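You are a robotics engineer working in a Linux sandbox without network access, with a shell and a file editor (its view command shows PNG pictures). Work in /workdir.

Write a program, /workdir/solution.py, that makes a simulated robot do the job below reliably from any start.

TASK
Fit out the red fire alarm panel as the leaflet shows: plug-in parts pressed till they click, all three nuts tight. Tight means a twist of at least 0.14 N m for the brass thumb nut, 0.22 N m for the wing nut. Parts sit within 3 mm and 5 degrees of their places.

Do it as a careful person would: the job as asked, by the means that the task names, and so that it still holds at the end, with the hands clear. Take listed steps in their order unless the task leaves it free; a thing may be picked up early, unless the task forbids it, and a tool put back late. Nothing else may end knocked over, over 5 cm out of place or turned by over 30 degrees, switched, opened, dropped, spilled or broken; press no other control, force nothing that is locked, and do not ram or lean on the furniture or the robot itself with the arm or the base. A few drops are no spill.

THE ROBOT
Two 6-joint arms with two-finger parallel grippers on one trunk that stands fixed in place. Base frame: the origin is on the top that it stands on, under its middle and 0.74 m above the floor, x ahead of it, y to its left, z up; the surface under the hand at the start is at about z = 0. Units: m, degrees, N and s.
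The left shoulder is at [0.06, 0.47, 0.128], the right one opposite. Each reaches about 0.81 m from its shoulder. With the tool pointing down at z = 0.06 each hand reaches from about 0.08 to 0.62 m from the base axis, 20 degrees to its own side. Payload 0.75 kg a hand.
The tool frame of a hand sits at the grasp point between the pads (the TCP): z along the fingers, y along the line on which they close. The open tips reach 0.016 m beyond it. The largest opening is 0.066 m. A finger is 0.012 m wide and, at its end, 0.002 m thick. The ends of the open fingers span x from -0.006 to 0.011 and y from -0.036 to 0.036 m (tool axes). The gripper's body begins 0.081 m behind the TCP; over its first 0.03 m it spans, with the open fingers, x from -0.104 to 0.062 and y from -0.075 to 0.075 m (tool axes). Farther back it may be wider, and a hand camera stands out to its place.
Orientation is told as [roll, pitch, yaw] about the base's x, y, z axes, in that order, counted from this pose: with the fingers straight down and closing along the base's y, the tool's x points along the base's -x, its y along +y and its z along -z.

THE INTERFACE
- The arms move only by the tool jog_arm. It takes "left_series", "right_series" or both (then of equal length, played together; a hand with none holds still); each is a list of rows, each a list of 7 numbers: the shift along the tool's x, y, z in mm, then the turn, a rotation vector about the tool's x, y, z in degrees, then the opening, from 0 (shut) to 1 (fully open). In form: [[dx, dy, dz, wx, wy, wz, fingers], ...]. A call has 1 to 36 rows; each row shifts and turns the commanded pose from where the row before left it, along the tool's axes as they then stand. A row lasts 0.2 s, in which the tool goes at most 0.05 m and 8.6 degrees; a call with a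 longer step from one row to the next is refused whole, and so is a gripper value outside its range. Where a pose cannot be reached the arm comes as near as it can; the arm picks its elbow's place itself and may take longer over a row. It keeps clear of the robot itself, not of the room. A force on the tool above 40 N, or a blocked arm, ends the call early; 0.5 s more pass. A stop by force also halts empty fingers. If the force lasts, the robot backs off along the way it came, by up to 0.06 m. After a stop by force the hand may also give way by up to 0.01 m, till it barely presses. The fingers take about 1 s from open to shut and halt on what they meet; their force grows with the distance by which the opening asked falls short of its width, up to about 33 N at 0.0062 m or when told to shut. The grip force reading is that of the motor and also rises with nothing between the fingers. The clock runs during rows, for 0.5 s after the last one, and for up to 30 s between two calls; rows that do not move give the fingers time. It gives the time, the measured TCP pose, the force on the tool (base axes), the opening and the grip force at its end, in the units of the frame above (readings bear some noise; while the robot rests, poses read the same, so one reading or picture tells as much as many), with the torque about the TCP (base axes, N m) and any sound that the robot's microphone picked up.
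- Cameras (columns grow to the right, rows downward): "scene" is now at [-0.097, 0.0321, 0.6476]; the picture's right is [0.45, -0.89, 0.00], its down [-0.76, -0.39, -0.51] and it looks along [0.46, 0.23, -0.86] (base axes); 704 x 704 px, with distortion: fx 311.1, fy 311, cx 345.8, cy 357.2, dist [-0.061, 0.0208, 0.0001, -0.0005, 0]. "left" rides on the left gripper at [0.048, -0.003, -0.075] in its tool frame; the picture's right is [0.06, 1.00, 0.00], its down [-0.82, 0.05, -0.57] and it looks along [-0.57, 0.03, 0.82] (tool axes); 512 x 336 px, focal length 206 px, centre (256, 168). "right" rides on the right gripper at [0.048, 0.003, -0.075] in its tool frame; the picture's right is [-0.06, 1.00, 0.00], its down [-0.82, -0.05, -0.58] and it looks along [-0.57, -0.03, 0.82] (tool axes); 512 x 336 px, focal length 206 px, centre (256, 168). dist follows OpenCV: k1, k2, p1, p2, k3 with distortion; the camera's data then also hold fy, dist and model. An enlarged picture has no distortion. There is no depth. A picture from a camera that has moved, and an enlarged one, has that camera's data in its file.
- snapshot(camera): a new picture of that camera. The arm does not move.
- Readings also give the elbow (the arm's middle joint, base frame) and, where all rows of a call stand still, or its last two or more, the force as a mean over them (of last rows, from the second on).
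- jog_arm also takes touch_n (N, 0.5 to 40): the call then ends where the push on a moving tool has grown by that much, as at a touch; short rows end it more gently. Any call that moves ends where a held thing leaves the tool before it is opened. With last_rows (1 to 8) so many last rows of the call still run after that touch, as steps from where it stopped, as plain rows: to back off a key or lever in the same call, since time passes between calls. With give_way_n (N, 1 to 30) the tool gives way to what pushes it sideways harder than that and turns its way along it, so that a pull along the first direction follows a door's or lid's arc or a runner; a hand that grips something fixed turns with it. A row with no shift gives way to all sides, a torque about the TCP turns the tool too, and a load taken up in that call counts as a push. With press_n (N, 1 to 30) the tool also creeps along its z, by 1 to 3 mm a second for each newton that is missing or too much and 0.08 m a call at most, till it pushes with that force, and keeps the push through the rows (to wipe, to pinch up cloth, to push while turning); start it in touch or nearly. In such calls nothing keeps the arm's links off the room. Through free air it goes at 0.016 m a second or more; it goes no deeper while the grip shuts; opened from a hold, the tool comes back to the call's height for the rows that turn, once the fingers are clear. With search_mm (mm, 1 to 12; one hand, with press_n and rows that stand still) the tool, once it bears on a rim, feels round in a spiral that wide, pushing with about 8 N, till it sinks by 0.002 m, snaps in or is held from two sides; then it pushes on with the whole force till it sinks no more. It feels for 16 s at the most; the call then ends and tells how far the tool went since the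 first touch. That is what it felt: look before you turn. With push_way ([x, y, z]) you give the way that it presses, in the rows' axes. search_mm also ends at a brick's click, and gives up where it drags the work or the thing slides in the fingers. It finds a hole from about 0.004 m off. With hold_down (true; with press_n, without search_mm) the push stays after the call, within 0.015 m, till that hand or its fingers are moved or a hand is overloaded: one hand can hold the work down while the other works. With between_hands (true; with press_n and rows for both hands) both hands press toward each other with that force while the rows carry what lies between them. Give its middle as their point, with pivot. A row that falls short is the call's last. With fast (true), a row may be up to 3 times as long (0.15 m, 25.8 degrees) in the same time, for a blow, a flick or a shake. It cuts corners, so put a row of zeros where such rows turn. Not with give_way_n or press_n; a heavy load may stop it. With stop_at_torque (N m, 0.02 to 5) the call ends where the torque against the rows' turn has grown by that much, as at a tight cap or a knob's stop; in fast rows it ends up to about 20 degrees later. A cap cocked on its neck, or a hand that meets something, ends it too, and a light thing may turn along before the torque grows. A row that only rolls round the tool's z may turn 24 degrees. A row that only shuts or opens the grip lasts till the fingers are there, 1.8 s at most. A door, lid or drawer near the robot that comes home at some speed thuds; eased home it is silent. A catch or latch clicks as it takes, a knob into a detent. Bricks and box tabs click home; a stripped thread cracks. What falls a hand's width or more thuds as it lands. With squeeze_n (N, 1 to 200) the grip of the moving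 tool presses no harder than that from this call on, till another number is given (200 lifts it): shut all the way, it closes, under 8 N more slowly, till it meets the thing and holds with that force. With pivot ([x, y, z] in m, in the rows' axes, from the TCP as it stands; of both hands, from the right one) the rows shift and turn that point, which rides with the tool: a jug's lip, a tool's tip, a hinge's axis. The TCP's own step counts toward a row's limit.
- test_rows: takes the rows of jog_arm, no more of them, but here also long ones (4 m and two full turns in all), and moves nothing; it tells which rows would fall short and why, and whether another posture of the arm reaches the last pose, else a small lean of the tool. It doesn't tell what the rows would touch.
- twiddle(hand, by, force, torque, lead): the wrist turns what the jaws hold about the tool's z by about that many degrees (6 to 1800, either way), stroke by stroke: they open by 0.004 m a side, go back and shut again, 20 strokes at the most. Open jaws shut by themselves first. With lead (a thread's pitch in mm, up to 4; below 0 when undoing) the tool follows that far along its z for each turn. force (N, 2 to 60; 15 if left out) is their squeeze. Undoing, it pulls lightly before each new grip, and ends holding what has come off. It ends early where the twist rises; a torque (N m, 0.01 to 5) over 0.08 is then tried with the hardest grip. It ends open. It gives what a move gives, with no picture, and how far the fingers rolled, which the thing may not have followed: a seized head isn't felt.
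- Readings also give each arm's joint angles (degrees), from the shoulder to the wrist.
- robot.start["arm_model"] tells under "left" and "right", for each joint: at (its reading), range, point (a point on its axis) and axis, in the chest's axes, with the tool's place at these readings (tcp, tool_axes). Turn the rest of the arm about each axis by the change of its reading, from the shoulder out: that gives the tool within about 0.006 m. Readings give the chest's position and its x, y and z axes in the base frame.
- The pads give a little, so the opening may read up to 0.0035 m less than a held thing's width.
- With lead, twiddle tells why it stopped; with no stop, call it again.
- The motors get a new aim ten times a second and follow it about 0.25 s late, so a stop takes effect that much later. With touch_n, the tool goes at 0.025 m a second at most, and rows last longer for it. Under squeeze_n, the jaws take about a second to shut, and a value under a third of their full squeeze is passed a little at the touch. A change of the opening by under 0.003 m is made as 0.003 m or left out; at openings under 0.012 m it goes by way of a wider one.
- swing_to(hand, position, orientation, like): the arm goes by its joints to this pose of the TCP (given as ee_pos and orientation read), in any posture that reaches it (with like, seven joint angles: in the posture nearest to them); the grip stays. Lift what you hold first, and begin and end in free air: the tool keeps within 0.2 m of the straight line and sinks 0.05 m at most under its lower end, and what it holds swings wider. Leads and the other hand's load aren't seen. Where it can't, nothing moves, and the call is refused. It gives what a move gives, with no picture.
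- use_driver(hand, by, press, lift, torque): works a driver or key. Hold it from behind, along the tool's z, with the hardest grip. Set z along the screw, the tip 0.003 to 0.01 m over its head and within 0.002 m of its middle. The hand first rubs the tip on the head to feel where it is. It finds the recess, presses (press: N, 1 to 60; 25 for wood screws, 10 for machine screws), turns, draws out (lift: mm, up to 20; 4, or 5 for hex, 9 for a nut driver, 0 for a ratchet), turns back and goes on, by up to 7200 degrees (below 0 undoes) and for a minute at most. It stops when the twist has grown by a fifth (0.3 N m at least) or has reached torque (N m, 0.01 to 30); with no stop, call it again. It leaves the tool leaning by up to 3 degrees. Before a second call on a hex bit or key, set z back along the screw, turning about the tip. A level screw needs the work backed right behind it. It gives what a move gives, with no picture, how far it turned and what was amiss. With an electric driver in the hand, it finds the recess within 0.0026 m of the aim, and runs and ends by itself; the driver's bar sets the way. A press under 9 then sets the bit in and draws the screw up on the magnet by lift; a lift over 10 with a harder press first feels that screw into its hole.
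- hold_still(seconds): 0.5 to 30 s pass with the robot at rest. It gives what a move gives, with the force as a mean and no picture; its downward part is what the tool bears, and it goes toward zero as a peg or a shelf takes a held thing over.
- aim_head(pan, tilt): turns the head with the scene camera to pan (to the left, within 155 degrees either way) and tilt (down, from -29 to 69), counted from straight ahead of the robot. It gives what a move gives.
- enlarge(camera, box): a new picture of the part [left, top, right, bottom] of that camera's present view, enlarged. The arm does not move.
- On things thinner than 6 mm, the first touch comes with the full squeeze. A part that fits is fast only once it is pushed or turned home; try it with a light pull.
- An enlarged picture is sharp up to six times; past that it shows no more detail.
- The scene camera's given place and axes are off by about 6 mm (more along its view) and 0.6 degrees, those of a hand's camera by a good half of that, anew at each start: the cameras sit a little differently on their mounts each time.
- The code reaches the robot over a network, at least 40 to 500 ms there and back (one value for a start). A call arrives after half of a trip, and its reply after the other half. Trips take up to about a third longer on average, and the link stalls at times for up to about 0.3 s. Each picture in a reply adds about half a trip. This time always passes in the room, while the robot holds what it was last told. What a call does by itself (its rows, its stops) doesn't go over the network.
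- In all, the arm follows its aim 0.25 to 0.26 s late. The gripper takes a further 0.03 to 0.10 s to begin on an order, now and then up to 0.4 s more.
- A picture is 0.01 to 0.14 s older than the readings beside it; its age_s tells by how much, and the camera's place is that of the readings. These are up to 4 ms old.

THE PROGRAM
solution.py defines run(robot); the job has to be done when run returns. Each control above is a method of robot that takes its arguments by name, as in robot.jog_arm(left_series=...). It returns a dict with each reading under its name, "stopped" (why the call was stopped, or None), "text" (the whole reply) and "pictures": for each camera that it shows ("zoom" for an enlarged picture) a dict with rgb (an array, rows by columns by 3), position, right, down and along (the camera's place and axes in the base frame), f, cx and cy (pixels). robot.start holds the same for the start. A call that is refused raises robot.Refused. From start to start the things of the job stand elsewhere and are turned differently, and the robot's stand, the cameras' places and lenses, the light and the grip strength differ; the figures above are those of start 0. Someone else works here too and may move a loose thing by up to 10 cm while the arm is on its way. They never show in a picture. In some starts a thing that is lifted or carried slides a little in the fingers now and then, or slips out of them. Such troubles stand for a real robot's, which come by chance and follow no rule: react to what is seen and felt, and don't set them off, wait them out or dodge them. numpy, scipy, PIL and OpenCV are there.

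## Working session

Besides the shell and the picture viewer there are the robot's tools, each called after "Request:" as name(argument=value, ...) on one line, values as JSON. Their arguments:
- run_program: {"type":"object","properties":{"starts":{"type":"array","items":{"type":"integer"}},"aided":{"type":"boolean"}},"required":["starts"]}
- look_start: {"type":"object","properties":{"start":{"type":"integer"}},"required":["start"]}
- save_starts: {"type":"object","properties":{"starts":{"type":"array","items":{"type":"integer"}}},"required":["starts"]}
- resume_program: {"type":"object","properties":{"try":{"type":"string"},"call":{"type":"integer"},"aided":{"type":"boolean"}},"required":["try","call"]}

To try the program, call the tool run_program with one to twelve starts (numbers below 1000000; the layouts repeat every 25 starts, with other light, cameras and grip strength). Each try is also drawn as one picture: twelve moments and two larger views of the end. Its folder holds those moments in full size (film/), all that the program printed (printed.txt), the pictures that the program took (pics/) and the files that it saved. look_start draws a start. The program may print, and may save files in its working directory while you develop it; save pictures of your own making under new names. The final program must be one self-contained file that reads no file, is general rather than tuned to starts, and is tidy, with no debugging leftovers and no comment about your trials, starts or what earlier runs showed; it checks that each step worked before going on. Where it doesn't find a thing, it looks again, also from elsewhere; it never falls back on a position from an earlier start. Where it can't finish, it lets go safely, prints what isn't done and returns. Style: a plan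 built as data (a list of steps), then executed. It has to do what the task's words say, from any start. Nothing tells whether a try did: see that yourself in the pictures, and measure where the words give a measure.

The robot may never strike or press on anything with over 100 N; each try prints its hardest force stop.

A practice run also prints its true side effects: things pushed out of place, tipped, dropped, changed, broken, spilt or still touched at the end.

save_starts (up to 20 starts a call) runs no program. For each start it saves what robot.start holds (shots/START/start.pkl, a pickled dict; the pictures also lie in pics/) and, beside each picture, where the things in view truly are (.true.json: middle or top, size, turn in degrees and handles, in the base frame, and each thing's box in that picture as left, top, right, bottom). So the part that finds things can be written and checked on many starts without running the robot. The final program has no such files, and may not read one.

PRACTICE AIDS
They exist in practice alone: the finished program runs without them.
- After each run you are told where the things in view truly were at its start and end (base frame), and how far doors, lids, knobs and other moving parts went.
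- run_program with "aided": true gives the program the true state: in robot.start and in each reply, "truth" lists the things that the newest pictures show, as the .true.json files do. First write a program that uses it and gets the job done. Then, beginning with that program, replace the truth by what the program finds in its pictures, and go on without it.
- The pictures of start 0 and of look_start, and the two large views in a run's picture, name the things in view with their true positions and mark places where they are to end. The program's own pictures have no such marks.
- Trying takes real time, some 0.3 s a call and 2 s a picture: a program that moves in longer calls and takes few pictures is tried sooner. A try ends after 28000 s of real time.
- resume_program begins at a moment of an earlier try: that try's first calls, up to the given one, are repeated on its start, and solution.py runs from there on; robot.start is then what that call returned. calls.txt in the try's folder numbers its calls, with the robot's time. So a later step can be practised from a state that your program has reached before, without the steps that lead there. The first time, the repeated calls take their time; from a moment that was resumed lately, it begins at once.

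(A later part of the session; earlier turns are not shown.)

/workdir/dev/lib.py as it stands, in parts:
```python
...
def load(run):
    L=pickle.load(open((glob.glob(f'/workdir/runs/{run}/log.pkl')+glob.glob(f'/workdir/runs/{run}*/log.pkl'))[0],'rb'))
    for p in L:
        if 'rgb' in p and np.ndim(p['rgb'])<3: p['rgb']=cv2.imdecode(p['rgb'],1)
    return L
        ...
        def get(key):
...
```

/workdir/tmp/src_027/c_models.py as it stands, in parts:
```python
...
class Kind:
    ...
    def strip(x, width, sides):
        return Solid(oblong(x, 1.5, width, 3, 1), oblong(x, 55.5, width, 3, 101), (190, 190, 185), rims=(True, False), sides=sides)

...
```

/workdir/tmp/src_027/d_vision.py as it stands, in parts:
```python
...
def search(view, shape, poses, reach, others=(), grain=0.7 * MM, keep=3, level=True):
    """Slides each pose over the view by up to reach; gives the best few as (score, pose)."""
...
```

```bash
cd /workdir; ls runs/029_start103 runs/029_start103/film; python3 - <<'E'
import glob,re,cv2
for d in sorted(glob.glob('runs/029*')):
    L=open(d+'/trace.txt').read().split('\n');o=[]
    steps=[i for i,l in enumerate(L) if l.startswith('STEP')]+[len(L)]
    for a,b in zip(steps,steps[1:]):
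        if 'nut' in L[a]:
            tw=[float(re.search(r'tw=(\S+)',l)[1]) for l in L[a:b] if 'tw=' in l]
            h=[re.search(r'\] \[([^\]]*)\]',l)[1].split() for l in L[a:b] if 'seated #' in l]
            o.append(f"{L[a].split()[2]} tw={tw[-3:]} h={h[-1][2]}")
    snaps=sum('snap' in l or 'click' in l for l in L if 'HEARD' in l);other=[l.strip()[:70] for l in L if 'HEARD' in l and not('snap' in l or 'click' in l)]
    print(d[9:],' | '.join(o),'snaps',snaps,other)
print(cv2.imread('runs/029_start103/film.png').shape)
E
```

```text
runs/029_start103:
calls.txt
film
film.png
joints.pkl
log.pkl
pics
printed.txt
solution.py
trace.txt

runs/029_start103/film:
00_0s.png
01_40s.png
02_112s.png
03_180s.png
04_373s.png
05_578s.png
06_802s.png
07_992s.png
08_1368s.png
09_1687s.png
10_2185s.png
11_2353s.png
start100 thumb tw=[0.3, 0.27, 0.31] h=0.3 | thumb tw=[0.27, 0.32, 0.32] h=0.9 | wing tw=[0.33, 0.39, 0.48] h=0.8 snaps 13 ["HEARD [('heard', 'pop')] 1396.4", "HEARD [('heard', 'thud')] 1967.1"]
start101 thumb tw=[0.29, 0.29, 0.31] h=-0.4 | thumb tw=[0.25, 0.29, 0.33] h=0.9 | wing tw=[0.34, 0.32, 0.37] h=0.2 snaps 12 []
start102 thumb tw=[0.14, 0.37, 0.37] h=0.3 | thumb tw=[0.27, 0.34, 0.32] h=0.9 | wing tw=[0.36, 0.35, 0.36] h=-0.5 snaps 12 []
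start103 thumb tw=[0.3, 0.31, 0.32] h=0.2 | thumb tw=[0.31, 0.28, 0.3] h=-0.1 | wing tw=[0.22, 0.31, 0.5] h=-0.5 snaps 12 []
start104 thumb tw=[0.29, 0.32, 0.35] h=0.4 | thumb tw=[0.29, 0.33, 0.36] h=0.4 | wing tw=[0.31, 0.37, 0.36] h=0.5 snaps 12 []
start105 thumb tw=[0.26, 0.33, 0.29] h=-0.6 | thumb tw=[0.21, 0.36, 0.35] h=0.9 | wing tw=[0.34, 0.36, 0.34] h=1. snaps 12 []
start106 thumb tw=[0.26, 0.31, 0.31] h=-0. | thumb tw=[0.33, 0.28, 0.38] h=0.1 | wing tw=[0.31, 0.36, 0.53] h=0.6 snaps 12 []
start107 thumb tw=[0.16, 0.34, 0.37] h=0.3 | thumb tw=[0.1, 0.33, 0.36] h=0.3 | wing tw=[0.21, 0.4, 0.41] h=0.3 snaps 12 []
start108 thumb tw=[0.33, 0.25, 0.31] h=0.7 | thumb tw=[0.23, 0.36, 0.39] h=0.1 | wing tw=[0.39, 0.32, 0.33] h=0.1 snaps 12 []
start109 thumb tw=[0.29, 0.29, 0.29] h=-0.4 | thumb tw=[0.25, 0.29, 0.33] h=1. | wing tw=[0.31, 0.33, 0.37] h=0.5 snaps 12 []
start87 thumb tw=[0.23, 0.37, 0.38] h=-0.3 | thumb tw=[0.32, 0.23, 0.32] h=0.2 | wing tw=[0.33, 0.38, 0.34] h=0.2 snaps 12 []
start99 thumb tw=[0.29, 0.27, 0.31] h=1.2 | thumb tw=[0.24, 0.25, 0.38] h=-0. | wing tw=[0.36, 0.35, 0.42] h=-0.1 snaps 12 []
(1000, 1280, 3)
```

View /workdir/runs/029_start103/film.png

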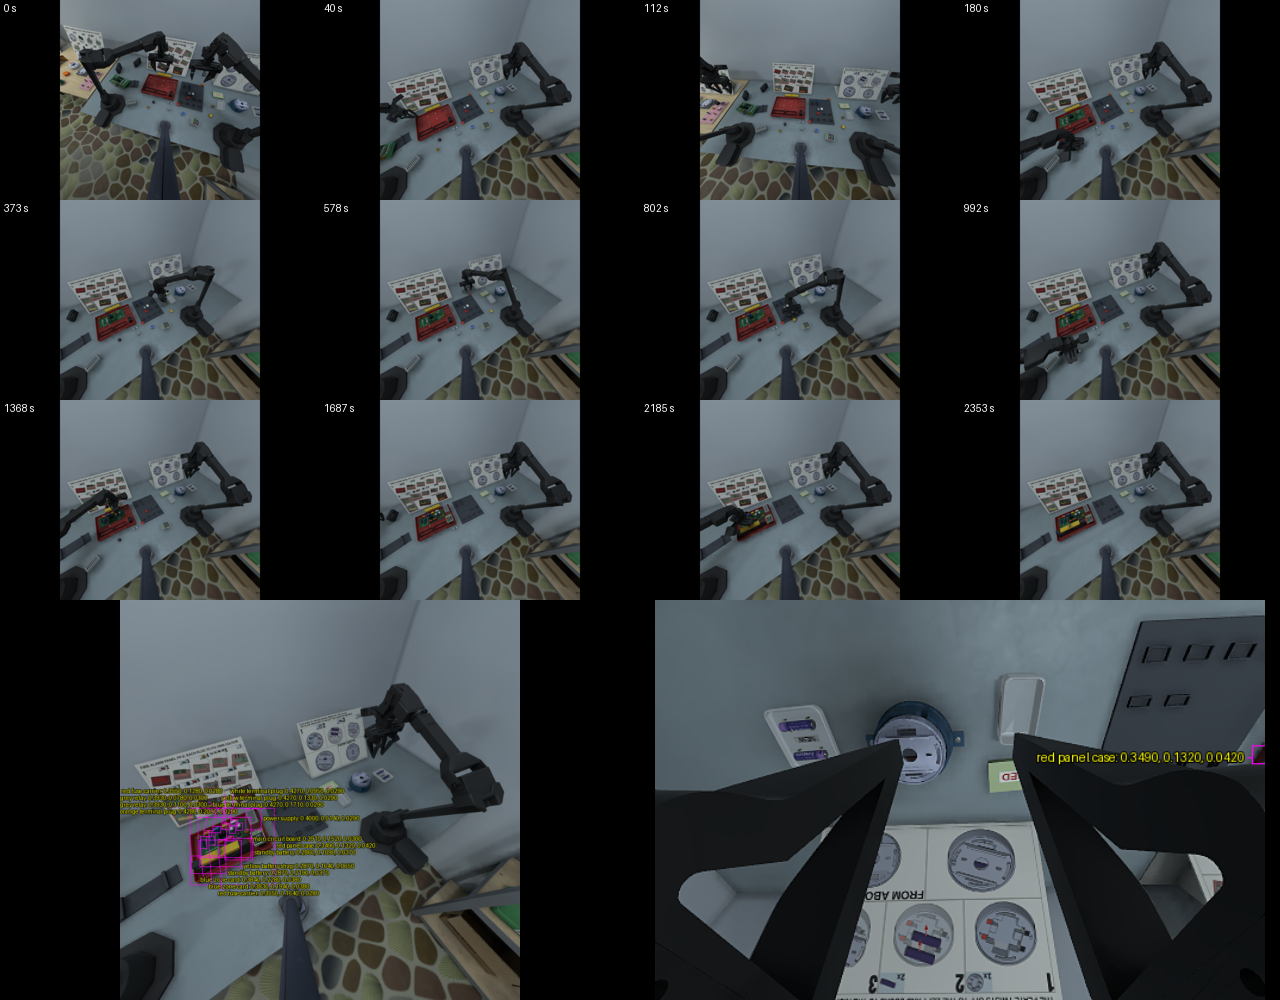

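```bash
cd /workdir; f(){ grep -v "swing" runs/$1/trace.txt | grep -B$3 -A$4 "$2" | cut -c1-170; echo ======; }; f 029_start100 "'pop'" 16 14; grep -v "swing\| n=" runs/029_start105/trace.txt | sed -n '/STEP 18/,/STEP 19/p' | cut -c1-170
```

```text
  panel #186 [(0.57, 341)] [ 0.4 -0.1 -0.2  0.2 -0.   0.1]
   1387s l n=3 d=[  1.8   0.1 -12.8] err=[ 1.  -0.4  1.1 -0.1 -0.2  0.1] F=[ 1.  -2.2  6.6]   
  held #187 [0.73] [ 0.1 -0.  -0.2  0.  -0.2 -0. ] o=20.5
  panel #187 [(0.54, 576)] [ 0.1  0.1 -0.   0.2 -0.1 -0.1]
   1388s l n=1 d=[-0.7  0.3 -2.8] err=[ 0.3 -0.  -0.3 -0.1  0.1  0. ] F=[ 2.5 -1.3  5.4]   
   1389s l n=1 d=[-0.9 -0.6 -2.2] err=[-0.5 -0.6  0.3 -0.2  0.2 -0.1] F=[ 1.5 -1.6  6. ]   
   1390s l n=1 d=[ 1.1  0.3 -2.1] err=[ 0.6 -0.2 -0.4  0.  -0.1 -0.1] F=[2.8 0.2 6.4]   
   1390s l n=1 d=[-0.3  0.2 -0.4] err=[ 0.3  0.  -0.   0.  -0.  -0.1] F=[ 2.9 -0.3  4.8]   
   1391s l n=1 d=[-0.9  0.5 -2.2] err=[-0.6  0.5  0.3  0.1  0.1  0.2] F=[2.2 0.3 6. ]   
   1392s l n=1 d=[ 0.3 -0.2 -2.3] err=[ 0.3 -0.2  0.2 -0.1 -0.2 -0. ] F=[ 3.  -1.2  5.8] push=2  
   1394s l n=1 d=[ 0.  -0.1 -0.3] err=[ 0.  -0.1  2.2  0.1 -0.1 -0. ] F=[ 2.4 -1.1 12.1] push=2  
  held #188 [0.75] [-0.1  0.   0.1 -0.2  0.   0. ] o=20.5
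  entered h 1.1 tilt 4
   HEARD [('heard', 'snap')] 1395.3
   1395s l n=1 d=[-0.  -0.1 -0.8] err=[-0.  -0.1  0.2 -0.1 -0.1  0.1] F=[ 4.6 -3.1 18.4] push=7  ['snap']
  let go [-0.3 -0.1  0.3 -0.2 -0.4  0.3]
   HEARD [('heard', 'pop')] 1396.4
   1396s l n=1 d=[0.2 0.2 0.7] err=[ 0.2  0.2  0.7  0.  -0.   0. ] F=[-1.4  1.1 -2. ]   ['pop']
   grip 29 -> 29.4 0.0 moved [ 0.  -0.   0.   0.1 -0.1 -0.1] 
   1400s l n=5 d=[-1.3  1.7 40. ] err=[-1.3  1.8 -0.   0.2 -0.2  0.2] F=[ 0.5  0.2 -7.2]   
 * push_home
   1402s l n=5 d=[ -1.2   0.4 -10.5] err=[-1.2  0.7 -0.4  0.4  0.   0.3] F=[ 9.6 -6.5 -0.3]   
  panel #189 [(0.64, 372)] [-0.2 -0.1  0.1  0.   0.1 -0. ]
  seated #189 [0.68] [-0.7  0.8  0.6] -3.4 lean [2.8]
   grip 0 -> 0.0 23.8 moved [ 0.6 -0.2  0.6 -0.1 -0.1  0. ] 
   1406s l n=3 d=[  0.4   0.6 -10.8] err=[ 0.5 -0.1  0.7  0.1 -0.   0.2] F=[ 1.5 -1.4  5.5]   
   1407s l n=1 d=[-0.4  0.4 -2.2] err=[ 0.1  0.3  0.3  0.1 -0.   0.2] F=[ 1.4 -1.   4.5]   
   1408s l n=1 d=[-0.2 -0.  -2.4] err=[-0.1  0.2  0.1  0.  -0.1  0.2] F=[ 1.1 -2.1  5. ]   
   1409s l n=1 d=[ 0.1 -0.4 -2.9] err=[-0.1 -0.1 -0.4 -0.   0.3 -0.3] F=[-0.5 -0.9  4.9]   
   1410s l n=1 d=[ 0.3 -0.2 -0.2] err=[ 0.2 -0.3  1.  -0.1  0.2 -0.3] F=[-1.6  0.9  6.4]   
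   1410s l n=1 d=[-0.  -0.  -0.1] err=[ 0.2 -0.3  0.9 -0.2  0.2 -0.3] F=[-0.7  0.5  6.3]   
   1411s l n=1 d=[ 0.1 -0.   0. ] err=[ 0.3 -0.3  0.9 -0.2  0.2 -0.3] F=[-1.1  0.5  6. ]   
======
STEP 18 strap 0.02150s
 route strap r seat  cost 5.0 w=33 cpu 253
 * examine
  sight #278 [0.77, 0.77, 0.77, 0.72] [ 0.7 -0.4  0.1 -0.1  0.2  0.1] at [500.6 -68.9   6.2] low 0.2
 route strap r seat  cost 6.6 w=33 cpu 254
 * pick
  sight #279 [0.84, 0.84, 0.84, 0.67] [ 0.1  1.7  2.6  0.5 -0.1 -0. ] at [500.7 -67.2   8.9] low 2.2
  sight #280 [0.83, 0.68] [-0.   0.2  0.3  0.4 -0.1 -0. ] at [500.7 -67.    9.2] low 2.1
   grip 0 -> 32.3 31.9 moved [ 0.   0.  -0.2  0.1  0.1 -0.1] 
  held #281 [0.84] [ 0.1  0.2  1.  -0.1  0.3 -0. ] o=32.3
 route strap r seat  cost 1.2 w=33 cpu 254
 * insert
  stud #282 [(0.61, 67), (0.34, 66)] [ 0.4 -0.8  0.   0.   0.   0. ] off [ 0.2 41.1 -0.1]
  held #283 [0.75] [-0.2 -0.1  0.   0.  -1.7  0.1] o=32.3
  held #284 [0.8] [ 0.3 -0.  -0.   0.   0.7  0. ] o=32.3
  held #285 [0.81] [-0.3  0.  -0.5 -0.2  1.1  0. ] o=32.3
  entered h 2.3 tilt 0
  let go [-0.4 -0.1  2.3  0.8 -0.   0.1]
   grip 40 -> 40.5 0.0 moved [ 0.5 -0.1  1.3 -0.1 -0.1  0. ] 
  panel #286 [(0.52, 247), (0.66, 32)] [ 0.   0.1 -0.2  0.1  0.   0.1]
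TROUBLE the strap is not in its seat #286 [0.8, 0.6]
 * recover
  panel #287 [(0.38, 497), (0.38, 497), (0.38, 499), (0.41, 234)] [ 1.2  0.3  0.2 -0.  -0.1 -0.8]
TROUBLE the strap is not in its seat #287 [0.78, 0.61]
 * recover
 route strap l seat  cost 1.7 w=33 cpu 256
 * examine
  sight #289 [0.72, 0.72, 0.72] [-1.9 -0.4 -1.1 -0.5 -0.3  0.4] at [279.3  24.6  68.7] low 61.5
 route strap l seat  cost 2.2 w=33 cpu 257
 * pick
  sight #290 [0.81, 0.81, 0.81] [-0.4  0.4 -0.9 -0.2 -0.1  0.1] at [278.8  25.   67.8] low 60.9
  sight #291 [0.76] [ 0.2 -0.2 -0.2 -0.3 -0.3 -0. ] at [279.1  24.8  67.6] low 61.0
   grip 0 -> 32.8 32.0 moved [ 0.1 -0.  -0.5 -0.1  0.   0. ] 
  held #292 [0.76] [-0.5 -0.2  1.2  0.6 -0.2  0.2] o=32.8
 route strap l seat  cost 0.6 w=33 cpu 257
 * insert
  stud #293 [(0.64, 67), (0.3, 67)] [-1.5  0.2  0.   0.   0.   0. ] off [-19.2 -34.9   1.7]
  held #294 [0.74] [-0.2 -0.  -0.   0.4 -0.2 -0. ] o=32.8
  held #295 [0.77] [ 0.5  0.1 -0.  -1.   0.  -0. ] o=32.8
  held #296 [0.77] [-0.4  0.   0.   0.1  0.1  0. ] o=32.8
  held #297 [0.8] [ 0.4  0.1 -0.4 -0.5 -0.3 -0.1] o=32.8
  entered h 1.6 tilt 1
  let go [-0.5  1.8  1.6  0.  -0.5  0.1]
   grip 40 -> 39.6 0.1 moved [-0.  -0.1  0.1 -0.   0.  -0. ] 
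  panel #298 [(0.58, 275), (0.58, 78)] [ 0.  -0.3 -0.1 -0.   0.   0.6]
  seated #298 [0.8] [-0.8  1.2  2.3] 0.0 lean [0.7]
STEP 19 wing nut 0.02270s
```

```bash
cd /workdir; grep -v "swing\| n=\|roll" runs/029_start103/trace.txt | sed -n '/STEP 16/,$p' | cut -c1-150 | grep -v "grip\|marks" | head -150
```

```text
STEP 16 battery 0.01680s
 route battery l seat  cost 0.7 w=25 cpu 177
 * examine
  sight #237 [0.64, 0.64, 0.64, 0.62] [-0.8 -1.   1.2 -0.4  0.2 -0.1] at [578.9 445.1  31.1] low 0.0
 route battery l seat  cost 0.5 w=25 cpu 178
 * pick
  sight #238 [0.84, 0.84, 0.84, 0.78] [-1.1  0.2  0.9  0.1  0.3  0. ] at [577.8 445.3  32. ] low 0.8
  sight #239 [0.84, 0.78] [-0.   0.1  0.1  0.1  0.3  0. ] at [577.8 445.4  32.1] low 0.6
  held #240 [0.89] [-0.5  0.   0.2  0.  -0.1 -0.1] o=24.7
 route battery l seat  cost 0.0 w=25 cpu 178
 * insert
  held #241 [0.82] [ 0.3 -0.  -0.2  0.  -0.1  0. ] o=24.7
  panel #241 [(0.85, 54), (0.0, 0)] [ 0.3  0.2 -0.  -0.  -0.  -0.2]
  held #242 [0.8] [-0.  -0.  -0.1  0.  -0.2  0. ] o=24.7
  panel #242 [(0.83, 107), (0.0, 0)] [-0.  -0.3 -0.2 -0.  -0.  -0. ]
  held #243 [0.83] [ 0.6  0.   0.  -0.   0.7  0.1] o=24.7
  entered h -1.2 tilt 0
  let go [-0.4 -0.3 -1.2 -0.5  0.1  0. ]
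  panel #244 [(0.72, 82), (0.0, 0)] [-0.2 -0.7 -0.2 -0.  -0.   0. ]
  seated #244 [0.81] [-0.1  0.8 -1.5] -0.3 lean [0.8]
STEP 17 battery 0.01724s
 route battery l seat  cost 0.8 w=25 cpu 179
 * examine
  sight #246 [0.81, 0.81, 0.81, 0.79] [-1.7  0.4  1.2  0.4  0.1  0. ] at [446.  603.1  31.1] low -0.1
 route battery l seat  cost 0.5 w=25 cpu 179
 * pick
  sight #247 [0.86, 0.86, 0.84, 0.77] [-0.7  0.   1.2 -0.1  0.3  0. ] at [445.3 603.1  32.3] low 1.3
  sight #248 [0.86, 0.78] [-0.  -0.   0.  -0.1  0.3  0. ] at [445.2 603.1  32.4] low 1.1
  held #249 [0.89] [-0.4  0.   0.2 -0.  -0.1 -0. ] o=24.7
 route battery l seat  cost 0.0 w=25 cpu 180
 * insert
  held #250 [0.75] [-2.8 -0.   5.1  0.  -0.2  0. ] o=24.7
  panel #250 [(0.82, 54), (0.0, 0)] [-0.2  0.9 -0.2  0.  -0.  -0. ]
  held #251 [0.77] [-0.2  0.   0.4 -0.   0.2  0. ] o=24.7
  panel #251 [(0.81, 102), (0.0, 0)] [-0.  -0.  -0.   0.  -0.   0.1]
   !! stopped in row 2 (left hand): it sank and bears again, or is held from two sides; the commanded pose is now the measured one [] [284.9  99.1  67
   felt [ 0.1 -0.8 -9.6 -0.1 -0.   0.1] ('stopped in row 2 (left hand): it sank and bears again, or is held from two sides; the commanded pose is now 
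  held #252 [0.71] [-1.4  0.  -0.6 -0.1 -0.4  0.1] o=24.7
TROUBLE the battery did not enter its seat #252 [0.71]
 * recover
 route battery l seat  cost 0.0 w=25 cpu 180
 * insert
  held #253 [0.69] [-1.3  0.   0.6  0.   1.  -0.1] o=24.7
  panel #253 [(0.84, 54), (0.0, 0)] [ 0.2  0.7 -0.1  0.  -0.  -0.1]
  held #254 [0.67] [-0.3 -0.  -0.1  0.  -0.2 -0. ] o=24.7
  panel #254 [(0.81, 106), (0.0, 0)] [ 0.  -0.3 -0.1 -0.  -0.   0. ]
  held #255 [0.66] [0.1 0.  0.2 0.  0.4 0. ] o=24.7
  panel #255 [(0.8, 105), (0.0, 0)] [-0.1  0.1 -0.1  0.  -0.  -0. ]
  held #256 [0.67] [-1.  -0.  -0.1 -0.  -0.1  0. ] o=24.7
  panel #256 [(0.69, 126), (0.11, 23)] [ 0.  -0.3 -0.1  0.  -0.   0. ]
   !! stopped in row 2 (left hand): it sank and bears again, or is held from two sides; the commanded pose is now the measured one [] [283.7 100.1  74
   felt [-0.4 -4.3 -5.3 -1.8 -0.6  0.1] ('stopped in row 2 (left hand): it sank and bears again, or is held from two sides; the commanded pose is now 
  held #257 [0.59] [ 3.3  0.  -0.1  0.   3.1  0.3] o=24.7
TROUBLE the battery did not enter its seat #257 [0.59]
 * recover
 route battery l seat  cost 0.0 w=25 cpu 182
 * insert
  held #258 [0.6] [ 0.7 -0.  -0.4  0.   0.2 -0. ] o=24.7
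  panel #258 [(0.79, 58), (0.0, 0)] [-0.2 -0.2  0.1 -0.   0.  -0.2]
  held #259 [0.6] [ 0.2  0.   0.5 -0.   0.6  0. ] o=24.7
  panel #259 [(0.72, 115), (0.0, 0)] [-0.   0.1 -0.2  0.  -0.  -0.1]
   !! stopped in row 2 (left hand): it sank and bears again, or is held from two sides; the commanded pose is now the measured one [] [283.1 100.2  72
   felt [-0.7 -1.5 -2.6 -0.6 -0.8 -0.1] ('stopped in row 2 (left hand): it sank and bears again, or is held from two sides; the commanded pose is now 
  held #260 [0.32, 0.49, 0.37, 0.4, 0.45, 0.28] [11.4  0.  -1.6 -0.   9.4 -0.4] o=24.7
TROUBLE the battery did not enter its seat #260 [0.37, 0.4, 0.45, 0.28]
 * recover
 route battery l station  cost 3.2 w=25 cpu 183
 * set_down
  held #261 [0.76] [-0.8 -0.   0.2  0.1 -1.1  0.2] o=24.7
  let go [ 0.   0.  -0.5 -0.1 -0.1 -0.1]
 route battery l seat  cost 0.5 w=25 cpu 183
 * examine
  sight #263 [0.85, 0.85, 0.85, 0.84] [ 2.7  0.4 -0.   0.1 -0.  -0. ] at [142.3 140.2  31. ] low -0.0
 route battery l seat  cost 0.5 w=25 cpu 183
 * pick
  sight #264 [0.84, 0.84, 0.84, 0.84] [ 0.2  0.1  0.  -0.1 -0.  -0. ] at [142.5 140.3  31. ] low 0.0
  sight #265 [0.79, 0.79] [-0.  -0.1  0.  -0.  -0.  -0. ] at [142.5 140.2  31. ] low 0.0
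  held #266 [0.89] [0.2 0.  0.3 0.  0.4 0.1] o=24.7
 route battery l seat  cost 0.0 w=25 cpu 183
 * insert
  held #267 [0.79] [-1.9 -0.  -0.1  0.   0.  -0. ] o=24.7
  panel #267 [(0.83, 53), (0.0, 0)] [-0.   0.9 -0.2  0.  -0.  -0.1]
  held #268 [0.78] [ 1.2  0.   0.1 -0.  -0.   0. ] o=24.7
  panel #268 [(0.82, 100), (0.0, 0)] [-0.1 -0.1  0.  -0.  -0.   0.1]
  held #269 [0.76] [-3.3  0.  -0.4 -0.  -0.4 -0. ] o=24.7
  entered h 0.0 tilt 0
  let go [-0.4 -2.4  0.  -0.3  0.   0.3]
  panel #270 [(0.74, 92), (0.77, 10)] [-0.   1.3 -0.1  0.  -0.   0. ]
  seated #270 [0.76] [-0.1  0.3 -0.4] 0.4 lean [0.4]
STEP 18 strap 0.01894s
 route strap l seat  cost 2.3 w=33 cpu 185
 * examine
  sight #272 [0.81, 0.81, 0.81, 0.75] [-0.3  1.2  1.6  0.3  0.  -0.1] at [502.3 123.3   7.6] low 1.2
 route strap l seat  cost 2.2 w=33 cpu 185
 * pick
  sight #273 [0.86, 0.86, 0.86, 0.77] [ 0.5  0.9  0.3  0.1  0.  -0. ] at [502.7 124.1   7.9] low 1.4
  sight #274 [0.86, 0.78] [-0.   0.  -0.1  0.   0.1  0. ] at [502.7 124.2   7.8] low 1.2
  held #275 [0.83] [-0.5 -0.1  1.   0.2 -0.2  0.2] o=32.4
 route strap l seat  cost 0.8 w=33 cpu 186
 * insert
  stud #276 [(0.74, 40), (0.31, 68)] [ 0.3 -1.   0.   0.   0.   0. ] off [-35.   21.1   1.7]
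  held #277 [0.77] [-0.7 -0.1  0.   0.2  0.2 -0. ] o=32.4
  held #278 [0.81] [ 0.9 -0.  -0.4  0.2 -0.2 -0. ] o=32.4
  held #279 [0.82] [ 0.1  0.  -0.  -0.1  0.1 -0. ] o=32.4
  held #280 [0.82] [ 0.5  0.  -0.1  0.1  0.2 -0.1] o=32.4
  entered h 1.0 tilt 1
  let go [-1.  -0.6  1.  -0.1  0.1  0. ]
  panel #281 [(0.63, 221), (0.55, 40)] [-0.1  0.  -0.1 -0.1 -0.  -0.1]
  seated #281 [0.8] [-0.9  1.1  1.1] 0.0 lean [0.6]
STEP 19 wing nut 0.01933s
 route wing nut r station  cost 7.9 w=35.5 cpu 187
 * examine
  sight #283 [0.73, 0.72, 0.73, 0.72] [ 0.2 -0.9  0.4  0.3  1.3 -0.1] at [209.8   2.7   7.6] low -0.0
 route wing nut r station  cost 7.7 w=35.5 cpu 189
 * pick
  sight #284 [0.77, 0.77, 0.77, 0.76] [-0.7  0.3  0.  -0.  -0.   0.2] at [209.    3.    7.6] low 0.0
  sight #285 [0.74, 0.73] [ 0.   0.  -0.1 -0.  -0.1 -0. ] at [209.    3.    7.5] low -0.1
  held #286 [0.71] [ 0.1  0.1 -0.6 -0.8  0.1  0. ] o=34.6
 route wing nut r station  cost 7.2 w=35.5 cpu 190
 * set_down
  held #287 [0.76] [-0.   0.  -0.  -0.  -0.4 -0.2] o=34.6
  let go [  0.    0.    4.6 -16.9 -29.2  -0.2]
 route wing nut r station  cost 3.3 w=35.5 cpu 191
 * examine
  sight #289 [0.72, 0.72, 0.72, 0.72] [ 1.  -1.3 -0.   0.  -0.  -1.1] at [ 185.2 -163.2    9.2] low -0.0
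 route wing nut r station  cost 3.3 w=35.5 cpu 192
 * pick
  sight #290 [0.66, 0.66, 0.66, 0.64] [-0.2  0.4 -0.1 -0.  -0.   0.2] at [ 185.  -162.8    9.1] low -0.1
  sight #291 [0.63, 0.61] [-0.1 -0.  -0.1 -0.  -0.  -0. ] at [ 184.9 -162.8    9.1] low -0.1
  held #292 [0.57] [ 0.4  0.1 -0.2 -0.8 -0.1  0.3] o=34.6
 route wing nut r station  cost 3.8 w=35.5 cpu 193
 * set_down
  held #293 [0.5, 0.4, 0.38, 0.38, 0.39, 0.38] [-0.2 -0.  -0.1  0.5 -0.5  0.1] o=34.6
  let go [ 0.   0.   0.4  0.1 -0.   0.2]
 route wing nut l seat  cost 0.9 w=15.0 cpu 193
 * examine
  sight #295 [0.66, 0.66, 0.66, 0.65] [-1.1 -2.  -0.  -0.  -0.   0.2] at [158.8  -1.6   9.2] low -0.0
 route wing nut l seat  cost 0.7 w=15.0 cpu 193
 * pick
  sight #296 [0.62, 0.62, 0.62, 0.6] [ 0.1  0.  -0.   0.  -0.  -0. ] at [158.9  -1.5   9.2] low -0.0
  sight #297 [0.62, 0.6] [-0.  -0.  -0.  -0.  -0.   0.1] at [158.9  -1.5   9.1] low -0.1
  held #298 [0.41, 0.31, 0.31, 0.36, 0.33, 0.29] [-0.5  0.1  0.8 -0.  -0.3  0. ] o=13.9
 route wing nut l seat  cost 0.4 w=15.0 cpu 194
 * insert
  stud #299 [(0.68, 48), (0.31, 48)] [-0.3 -0.2  0.   0.   0.   0. ] off [-16.4  10.    0.5]
  held #300 [0.23, 0.07, 0.07, 0.07, 0.06, 0.08, -0.02, 0.03, 0.05, 0.08, 0.01] [0. 0. 0. 0. 0. 0.] o=13.0
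  held #301 [0.15, 0.03, 0.05, 0.04, 0.01, 0.06, -0.03, -0.03, -0.02, 0.0, 0.0] [0. 0. 0. 0. 0. 0.] o=13.0
TROUBLE the wing nut cannot be made out in the fingers #301 [-0.03, -0.02, 0.0, 0.0]
 * recover
 route wing nut l seat  cost 0.4 w=15.0 cpu 196
```

```bash
cd /workdir; grep -v "swing\| n=\|roll" runs/029_start103/trace.txt | sed -n '/STEP 19/,$p' | cut -c1-150 | grep -v "grip\|marks" | sed -n '36,75p'; python3 - <<'E'
import json
d=json.load(open('shots/500/pics/000_scene.true.json'))
for t in (d if isinstance(d,list) else d.get('things',d)): print(t.get('name'),t.get('size'))
E
cat dev/show.py | head -30; python3 dev/show.py 029_start103 298 300n 301 258 259 260
```

```text
  stud #299 [(0.68, 48), (0.31, 48)] [-0.3 -0.2  0.   0.   0.   0. ] off [-16.4  10.    0.5]
  held #300 [0.23, 0.07, 0.07, 0.07, 0.06, 0.08, -0.02, 0.03, 0.05, 0.08, 0.01] [0. 0. 0. 0. 0. 0.] o=13.0
  held #301 [0.15, 0.03, 0.05, 0.04, 0.01, 0.06, -0.03, -0.03, -0.02, 0.0, 0.0] [0. 0. 0. 0. 0. 0.] o=13.0
TROUBLE the wing nut cannot be made out in the fingers #301 [-0.03, -0.02, 0.0, 0.0]
 * recover
 route wing nut l seat  cost 0.4 w=15.0 cpu 196
 * insert
  stud #302 [(0.66, 48), (0.32, 48)] [0.2 0.4 0.  0.  0.  0. ] off [-16.5  10.6  -0.3]
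  held #303 [0.21, 0.09, 0.09, 0.07, 0.09, 0.08, 0.05, 0.05, 0.02, 0.03, 0.0] [0. 0. 0. 0. 0. 0.] o=13.0
TROUBLE the wing nut cannot be made out in the fingers #303 [0.05, 0.02, 0.03, 0.0]
 * recover
 route wing nut l seat  cost 0.4 w=15.0 cpu 196
 * insert
  stud #304 [(0.68, 48), (0.3, 48)] [-0.1 -0.3  0.   0.   0.   0. ] off [-16.1  10.4   0.2]
  held #305 [0.23, 0.09, 0.1, 0.07, 0.08, 0.1, -0.0, 0.06, 0.02, 0.05, 0.07] [0. 0. 0. 0. 0. 0.] o=13.0
  held #306 [0.19, 0.05, 0.03, 0.09, 0.07, 0.08, 0.0, 0.01, -0.01, -0.01, -0.0] [0. 0. 0. 0. 0. 0.] o=13.0
TROUBLE the wing nut cannot be made out in the fingers #306 [0.01, -0.01, -0.01, -0.0]
 * recover
 route wing nut l station  cost 3.0 w=15.0 cpu 199
 * set_down
  held #307 [0.16, 0.09, 0.08, 0.1, 0.08, 0.11, 0.06, 0.04, 0.07, 0.04, 0.06] [0. 0. 0. 0. 0. 0.] o=13.0
  let go [ 0.   0.  -0.7  0.2 -0.2 -0.2]
 route wing nut l seat  cost 0.6 w=15.0 cpu 199
 * examine
  sight #309 [0.37, 0.68, 0.39, 0.67] [-0.1  0.8 -0.  -0.  -0.  23.2] at [159.9   1.1   9.2] low -0.0
 route wing nut l seat  cost 0.9 w=15.0 cpu 200
 * pick
  sight #310 [0.65, 0.65, 0.64, 0.64] [-0.2 -0.7 -0.   0.   0.   0. ] at [159.7   0.4   9.2] low -0.0
  sight #311 [0.61, 0.6] [ 0.  -0.1 -0.  -0.  -0.   0. ] at [159.7   0.4   9.1] low -0.1
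  held #312 [0.41, 0.33, 0.32, 0.35, 0.33, 0.27] [-0.2  0.1  1.2  0.2 -0.1 -0.2] o=13.9
 route wing nut l seat  cost 0.4 w=15.0 cpu 201
 * insert
  stud #313 [(0.66, 48), (0.29, 48)] [-0.  -0.1  0.   0.   0.   0. ] off [-17.   10.   -0.2]
  held #314 [0.57] [ 0.3  0.  -0.7 -0.5 -0.   0.6] o=13.9
  held #315 [0.61] [ 0.1 -0.1 -0.2  0.6 -0.2 -0.1] o=13.9
  held #316 [0.57] [ 0.3  0.1 -0.7 -0.4  0.3 -0.5] o=13.9
  entered h 5.9 tilt 0
  let go [ 0.   0.   0.  -0.3  0.2  0.6]
 * tighten
  seated #317 [0.66] [0.  0.  5.5] 1.2 lean [0.1]
red panel case [0.3, 0.22, 0.084]
main circuit board [0.21, 0.1, 0.028]
standby battery [0.096, 0.025, 0.062]
standby battery [0.096, 0.025, 0.062]
power supply [0.038, 0.08, 0.046]
yellow battery strap [0.14, 0.033, 0.012]
orange terminal plug [0.024, 0.013, 0.021]
blue terminal plug [0.024, 0.013, 0.021]
yellow terminal plug [0.024, 0.013, 0.021]
white terminal plug [0.024, 0.013, 0.021]
blue zone card [0.006, 0.044, 0.04]
blue zone card [0.006, 0.044, 0.04]
grey relay [0.015, 0.02, 0.024]
grey relay [0.015, 0.02, 0.024]
red fuse carrier [0.024, 0.01, 0.02]
red fuse carrier [0.024, 0.01, 0.02]
"""show.py RUN idx [idx..] [RUN idx..]; idx suffix: b=before state, n=no overlay; -> tmp/a.jpg"""
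exec(open('/workdir/dev/lib.py').read())
KINDS={k.name:k for k in list(globals().values()) if isinstance(k,Kind)}
def bodies(p,key):
    out=[]
    for n,T,h,g,f in p.get(key,p['before']):
        if h==p['side'] and h: out.append((KINDS[n].shape,p['tool']@g))
        elif T is not None and not h and n not in('leaflet',): out.append((KINDS[n].shape,T))
    return out
def picture(p,mode=''):
    v=view_of(p);B=[] if 'n' in mode else [b for b in bodies(p,'before' if 'b' in mode else 'after') if v.inside(v.pixels(apply(b[1],b[0].points))).any()]
    im=draw(v,B,1);return cv2.resize(im,(512,336)) if im.shape[0]!=336 and 's' not in mode else im
if __name__=='__main__':
    ims=[]
    for a in sys.argv[1:]:
        if 'start' in a: L=load(a);continue
        i=int(a.rstrip('bns'));im=picture(L[i],a);cv2.putText(im,a+' '+L[i].get('tag',''),(4,14),0,.5,(255,255,0));ims.append(im)
    n=2 if len(ims)<5 else 3;ims+=[0*ims[0]]*(-len(ims)%n)
    cv2.imwrite('/workdir/tmp/a.jpg',np.vstack([np.hstack(ims[i:i+n]) for i in range(0,len(ims),n)])[...,::-1],[1,90])
```

View /workdir/tmp/a.jpg

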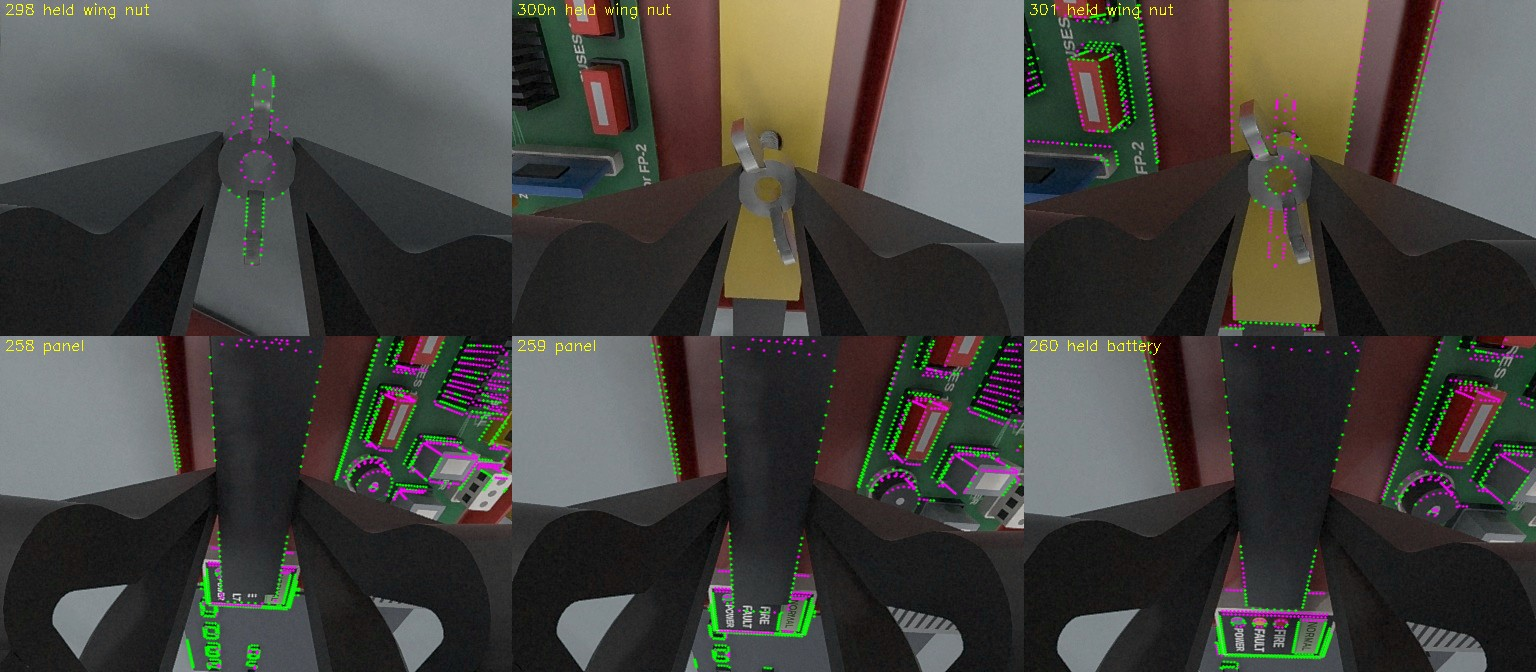

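```bash
cd /workdir && ls && ls src tmp | head -80 && wc src/*.py
```

```text
__pycache__
dev
pics
runs
shots
solution.py
src
start0
tmp
trace.txt
src:
a_geometry.py
b_solids.py
c_models.py
d_vision.py
e_kinematics.py
f_arm.py
g_calibration.py
h_clearance.py
i_survey.py
j_planning.py
k_job.py
l_plan.py

tmp:
a.jpg
a.png
a1.py
b.jpg
boardG.pkl
cand0.pkl
cand1.pkl
cand10.pkl
cand11.pkl
cand13.pkl
cand14.pkl
cand15.pkl
cand16.pkl
cand17.pkl
cand18.pkl
cand2.pkl
cand20.pkl
cand21.pkl
cand22.pkl
cand23.pkl
cand3.pkl
cand4.pkl
cand5.pkl
cand6.pkl
cand7.pkl
cand8.pkl
cand9.pkl
cardref.pkl
cards.pkl
cards.py
case.pkl
case2.pkl
case3.pkl
case4.pkl
dye.py
dye2.py
dye3.py
dye4.py
e1.py
e2.py
e3.py
ed1.py
ed10.py
ed11.py
ed2.py
ed3.py
ed4.py
ed5.py
ed6.py
ed7.py
ed8.py
ed9.py
feat.pkl
feat2.pkl
feat3.pkl
fing.py
found.pkl
found0.pkl
found1.pkl
found10.pkl
found11.pkl
found2.pkl
found3.pkl
found4.pkl
found5.pkl
   109    365   2777 src/a_geometry.py
   102    659   5126 src/b_solids.py
   240   2319  15018 src/c_models.py
   367   2474  19520 src/d_vision.py
    46    304   2235 src/e_kinematics.py
   282   1818  14907 src/f_arm.py
   142    878   7339 src/g_calibration.py
    64    470   3303 src/h_clearance.py
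   255   1915  15267 src/i_survey.py
   444   3547  27508 src/j_planning.py
   678   4116  36136 src/k_job.py
    41    259   2033 src/l_plan.py
  2770  19124 151169 total
```

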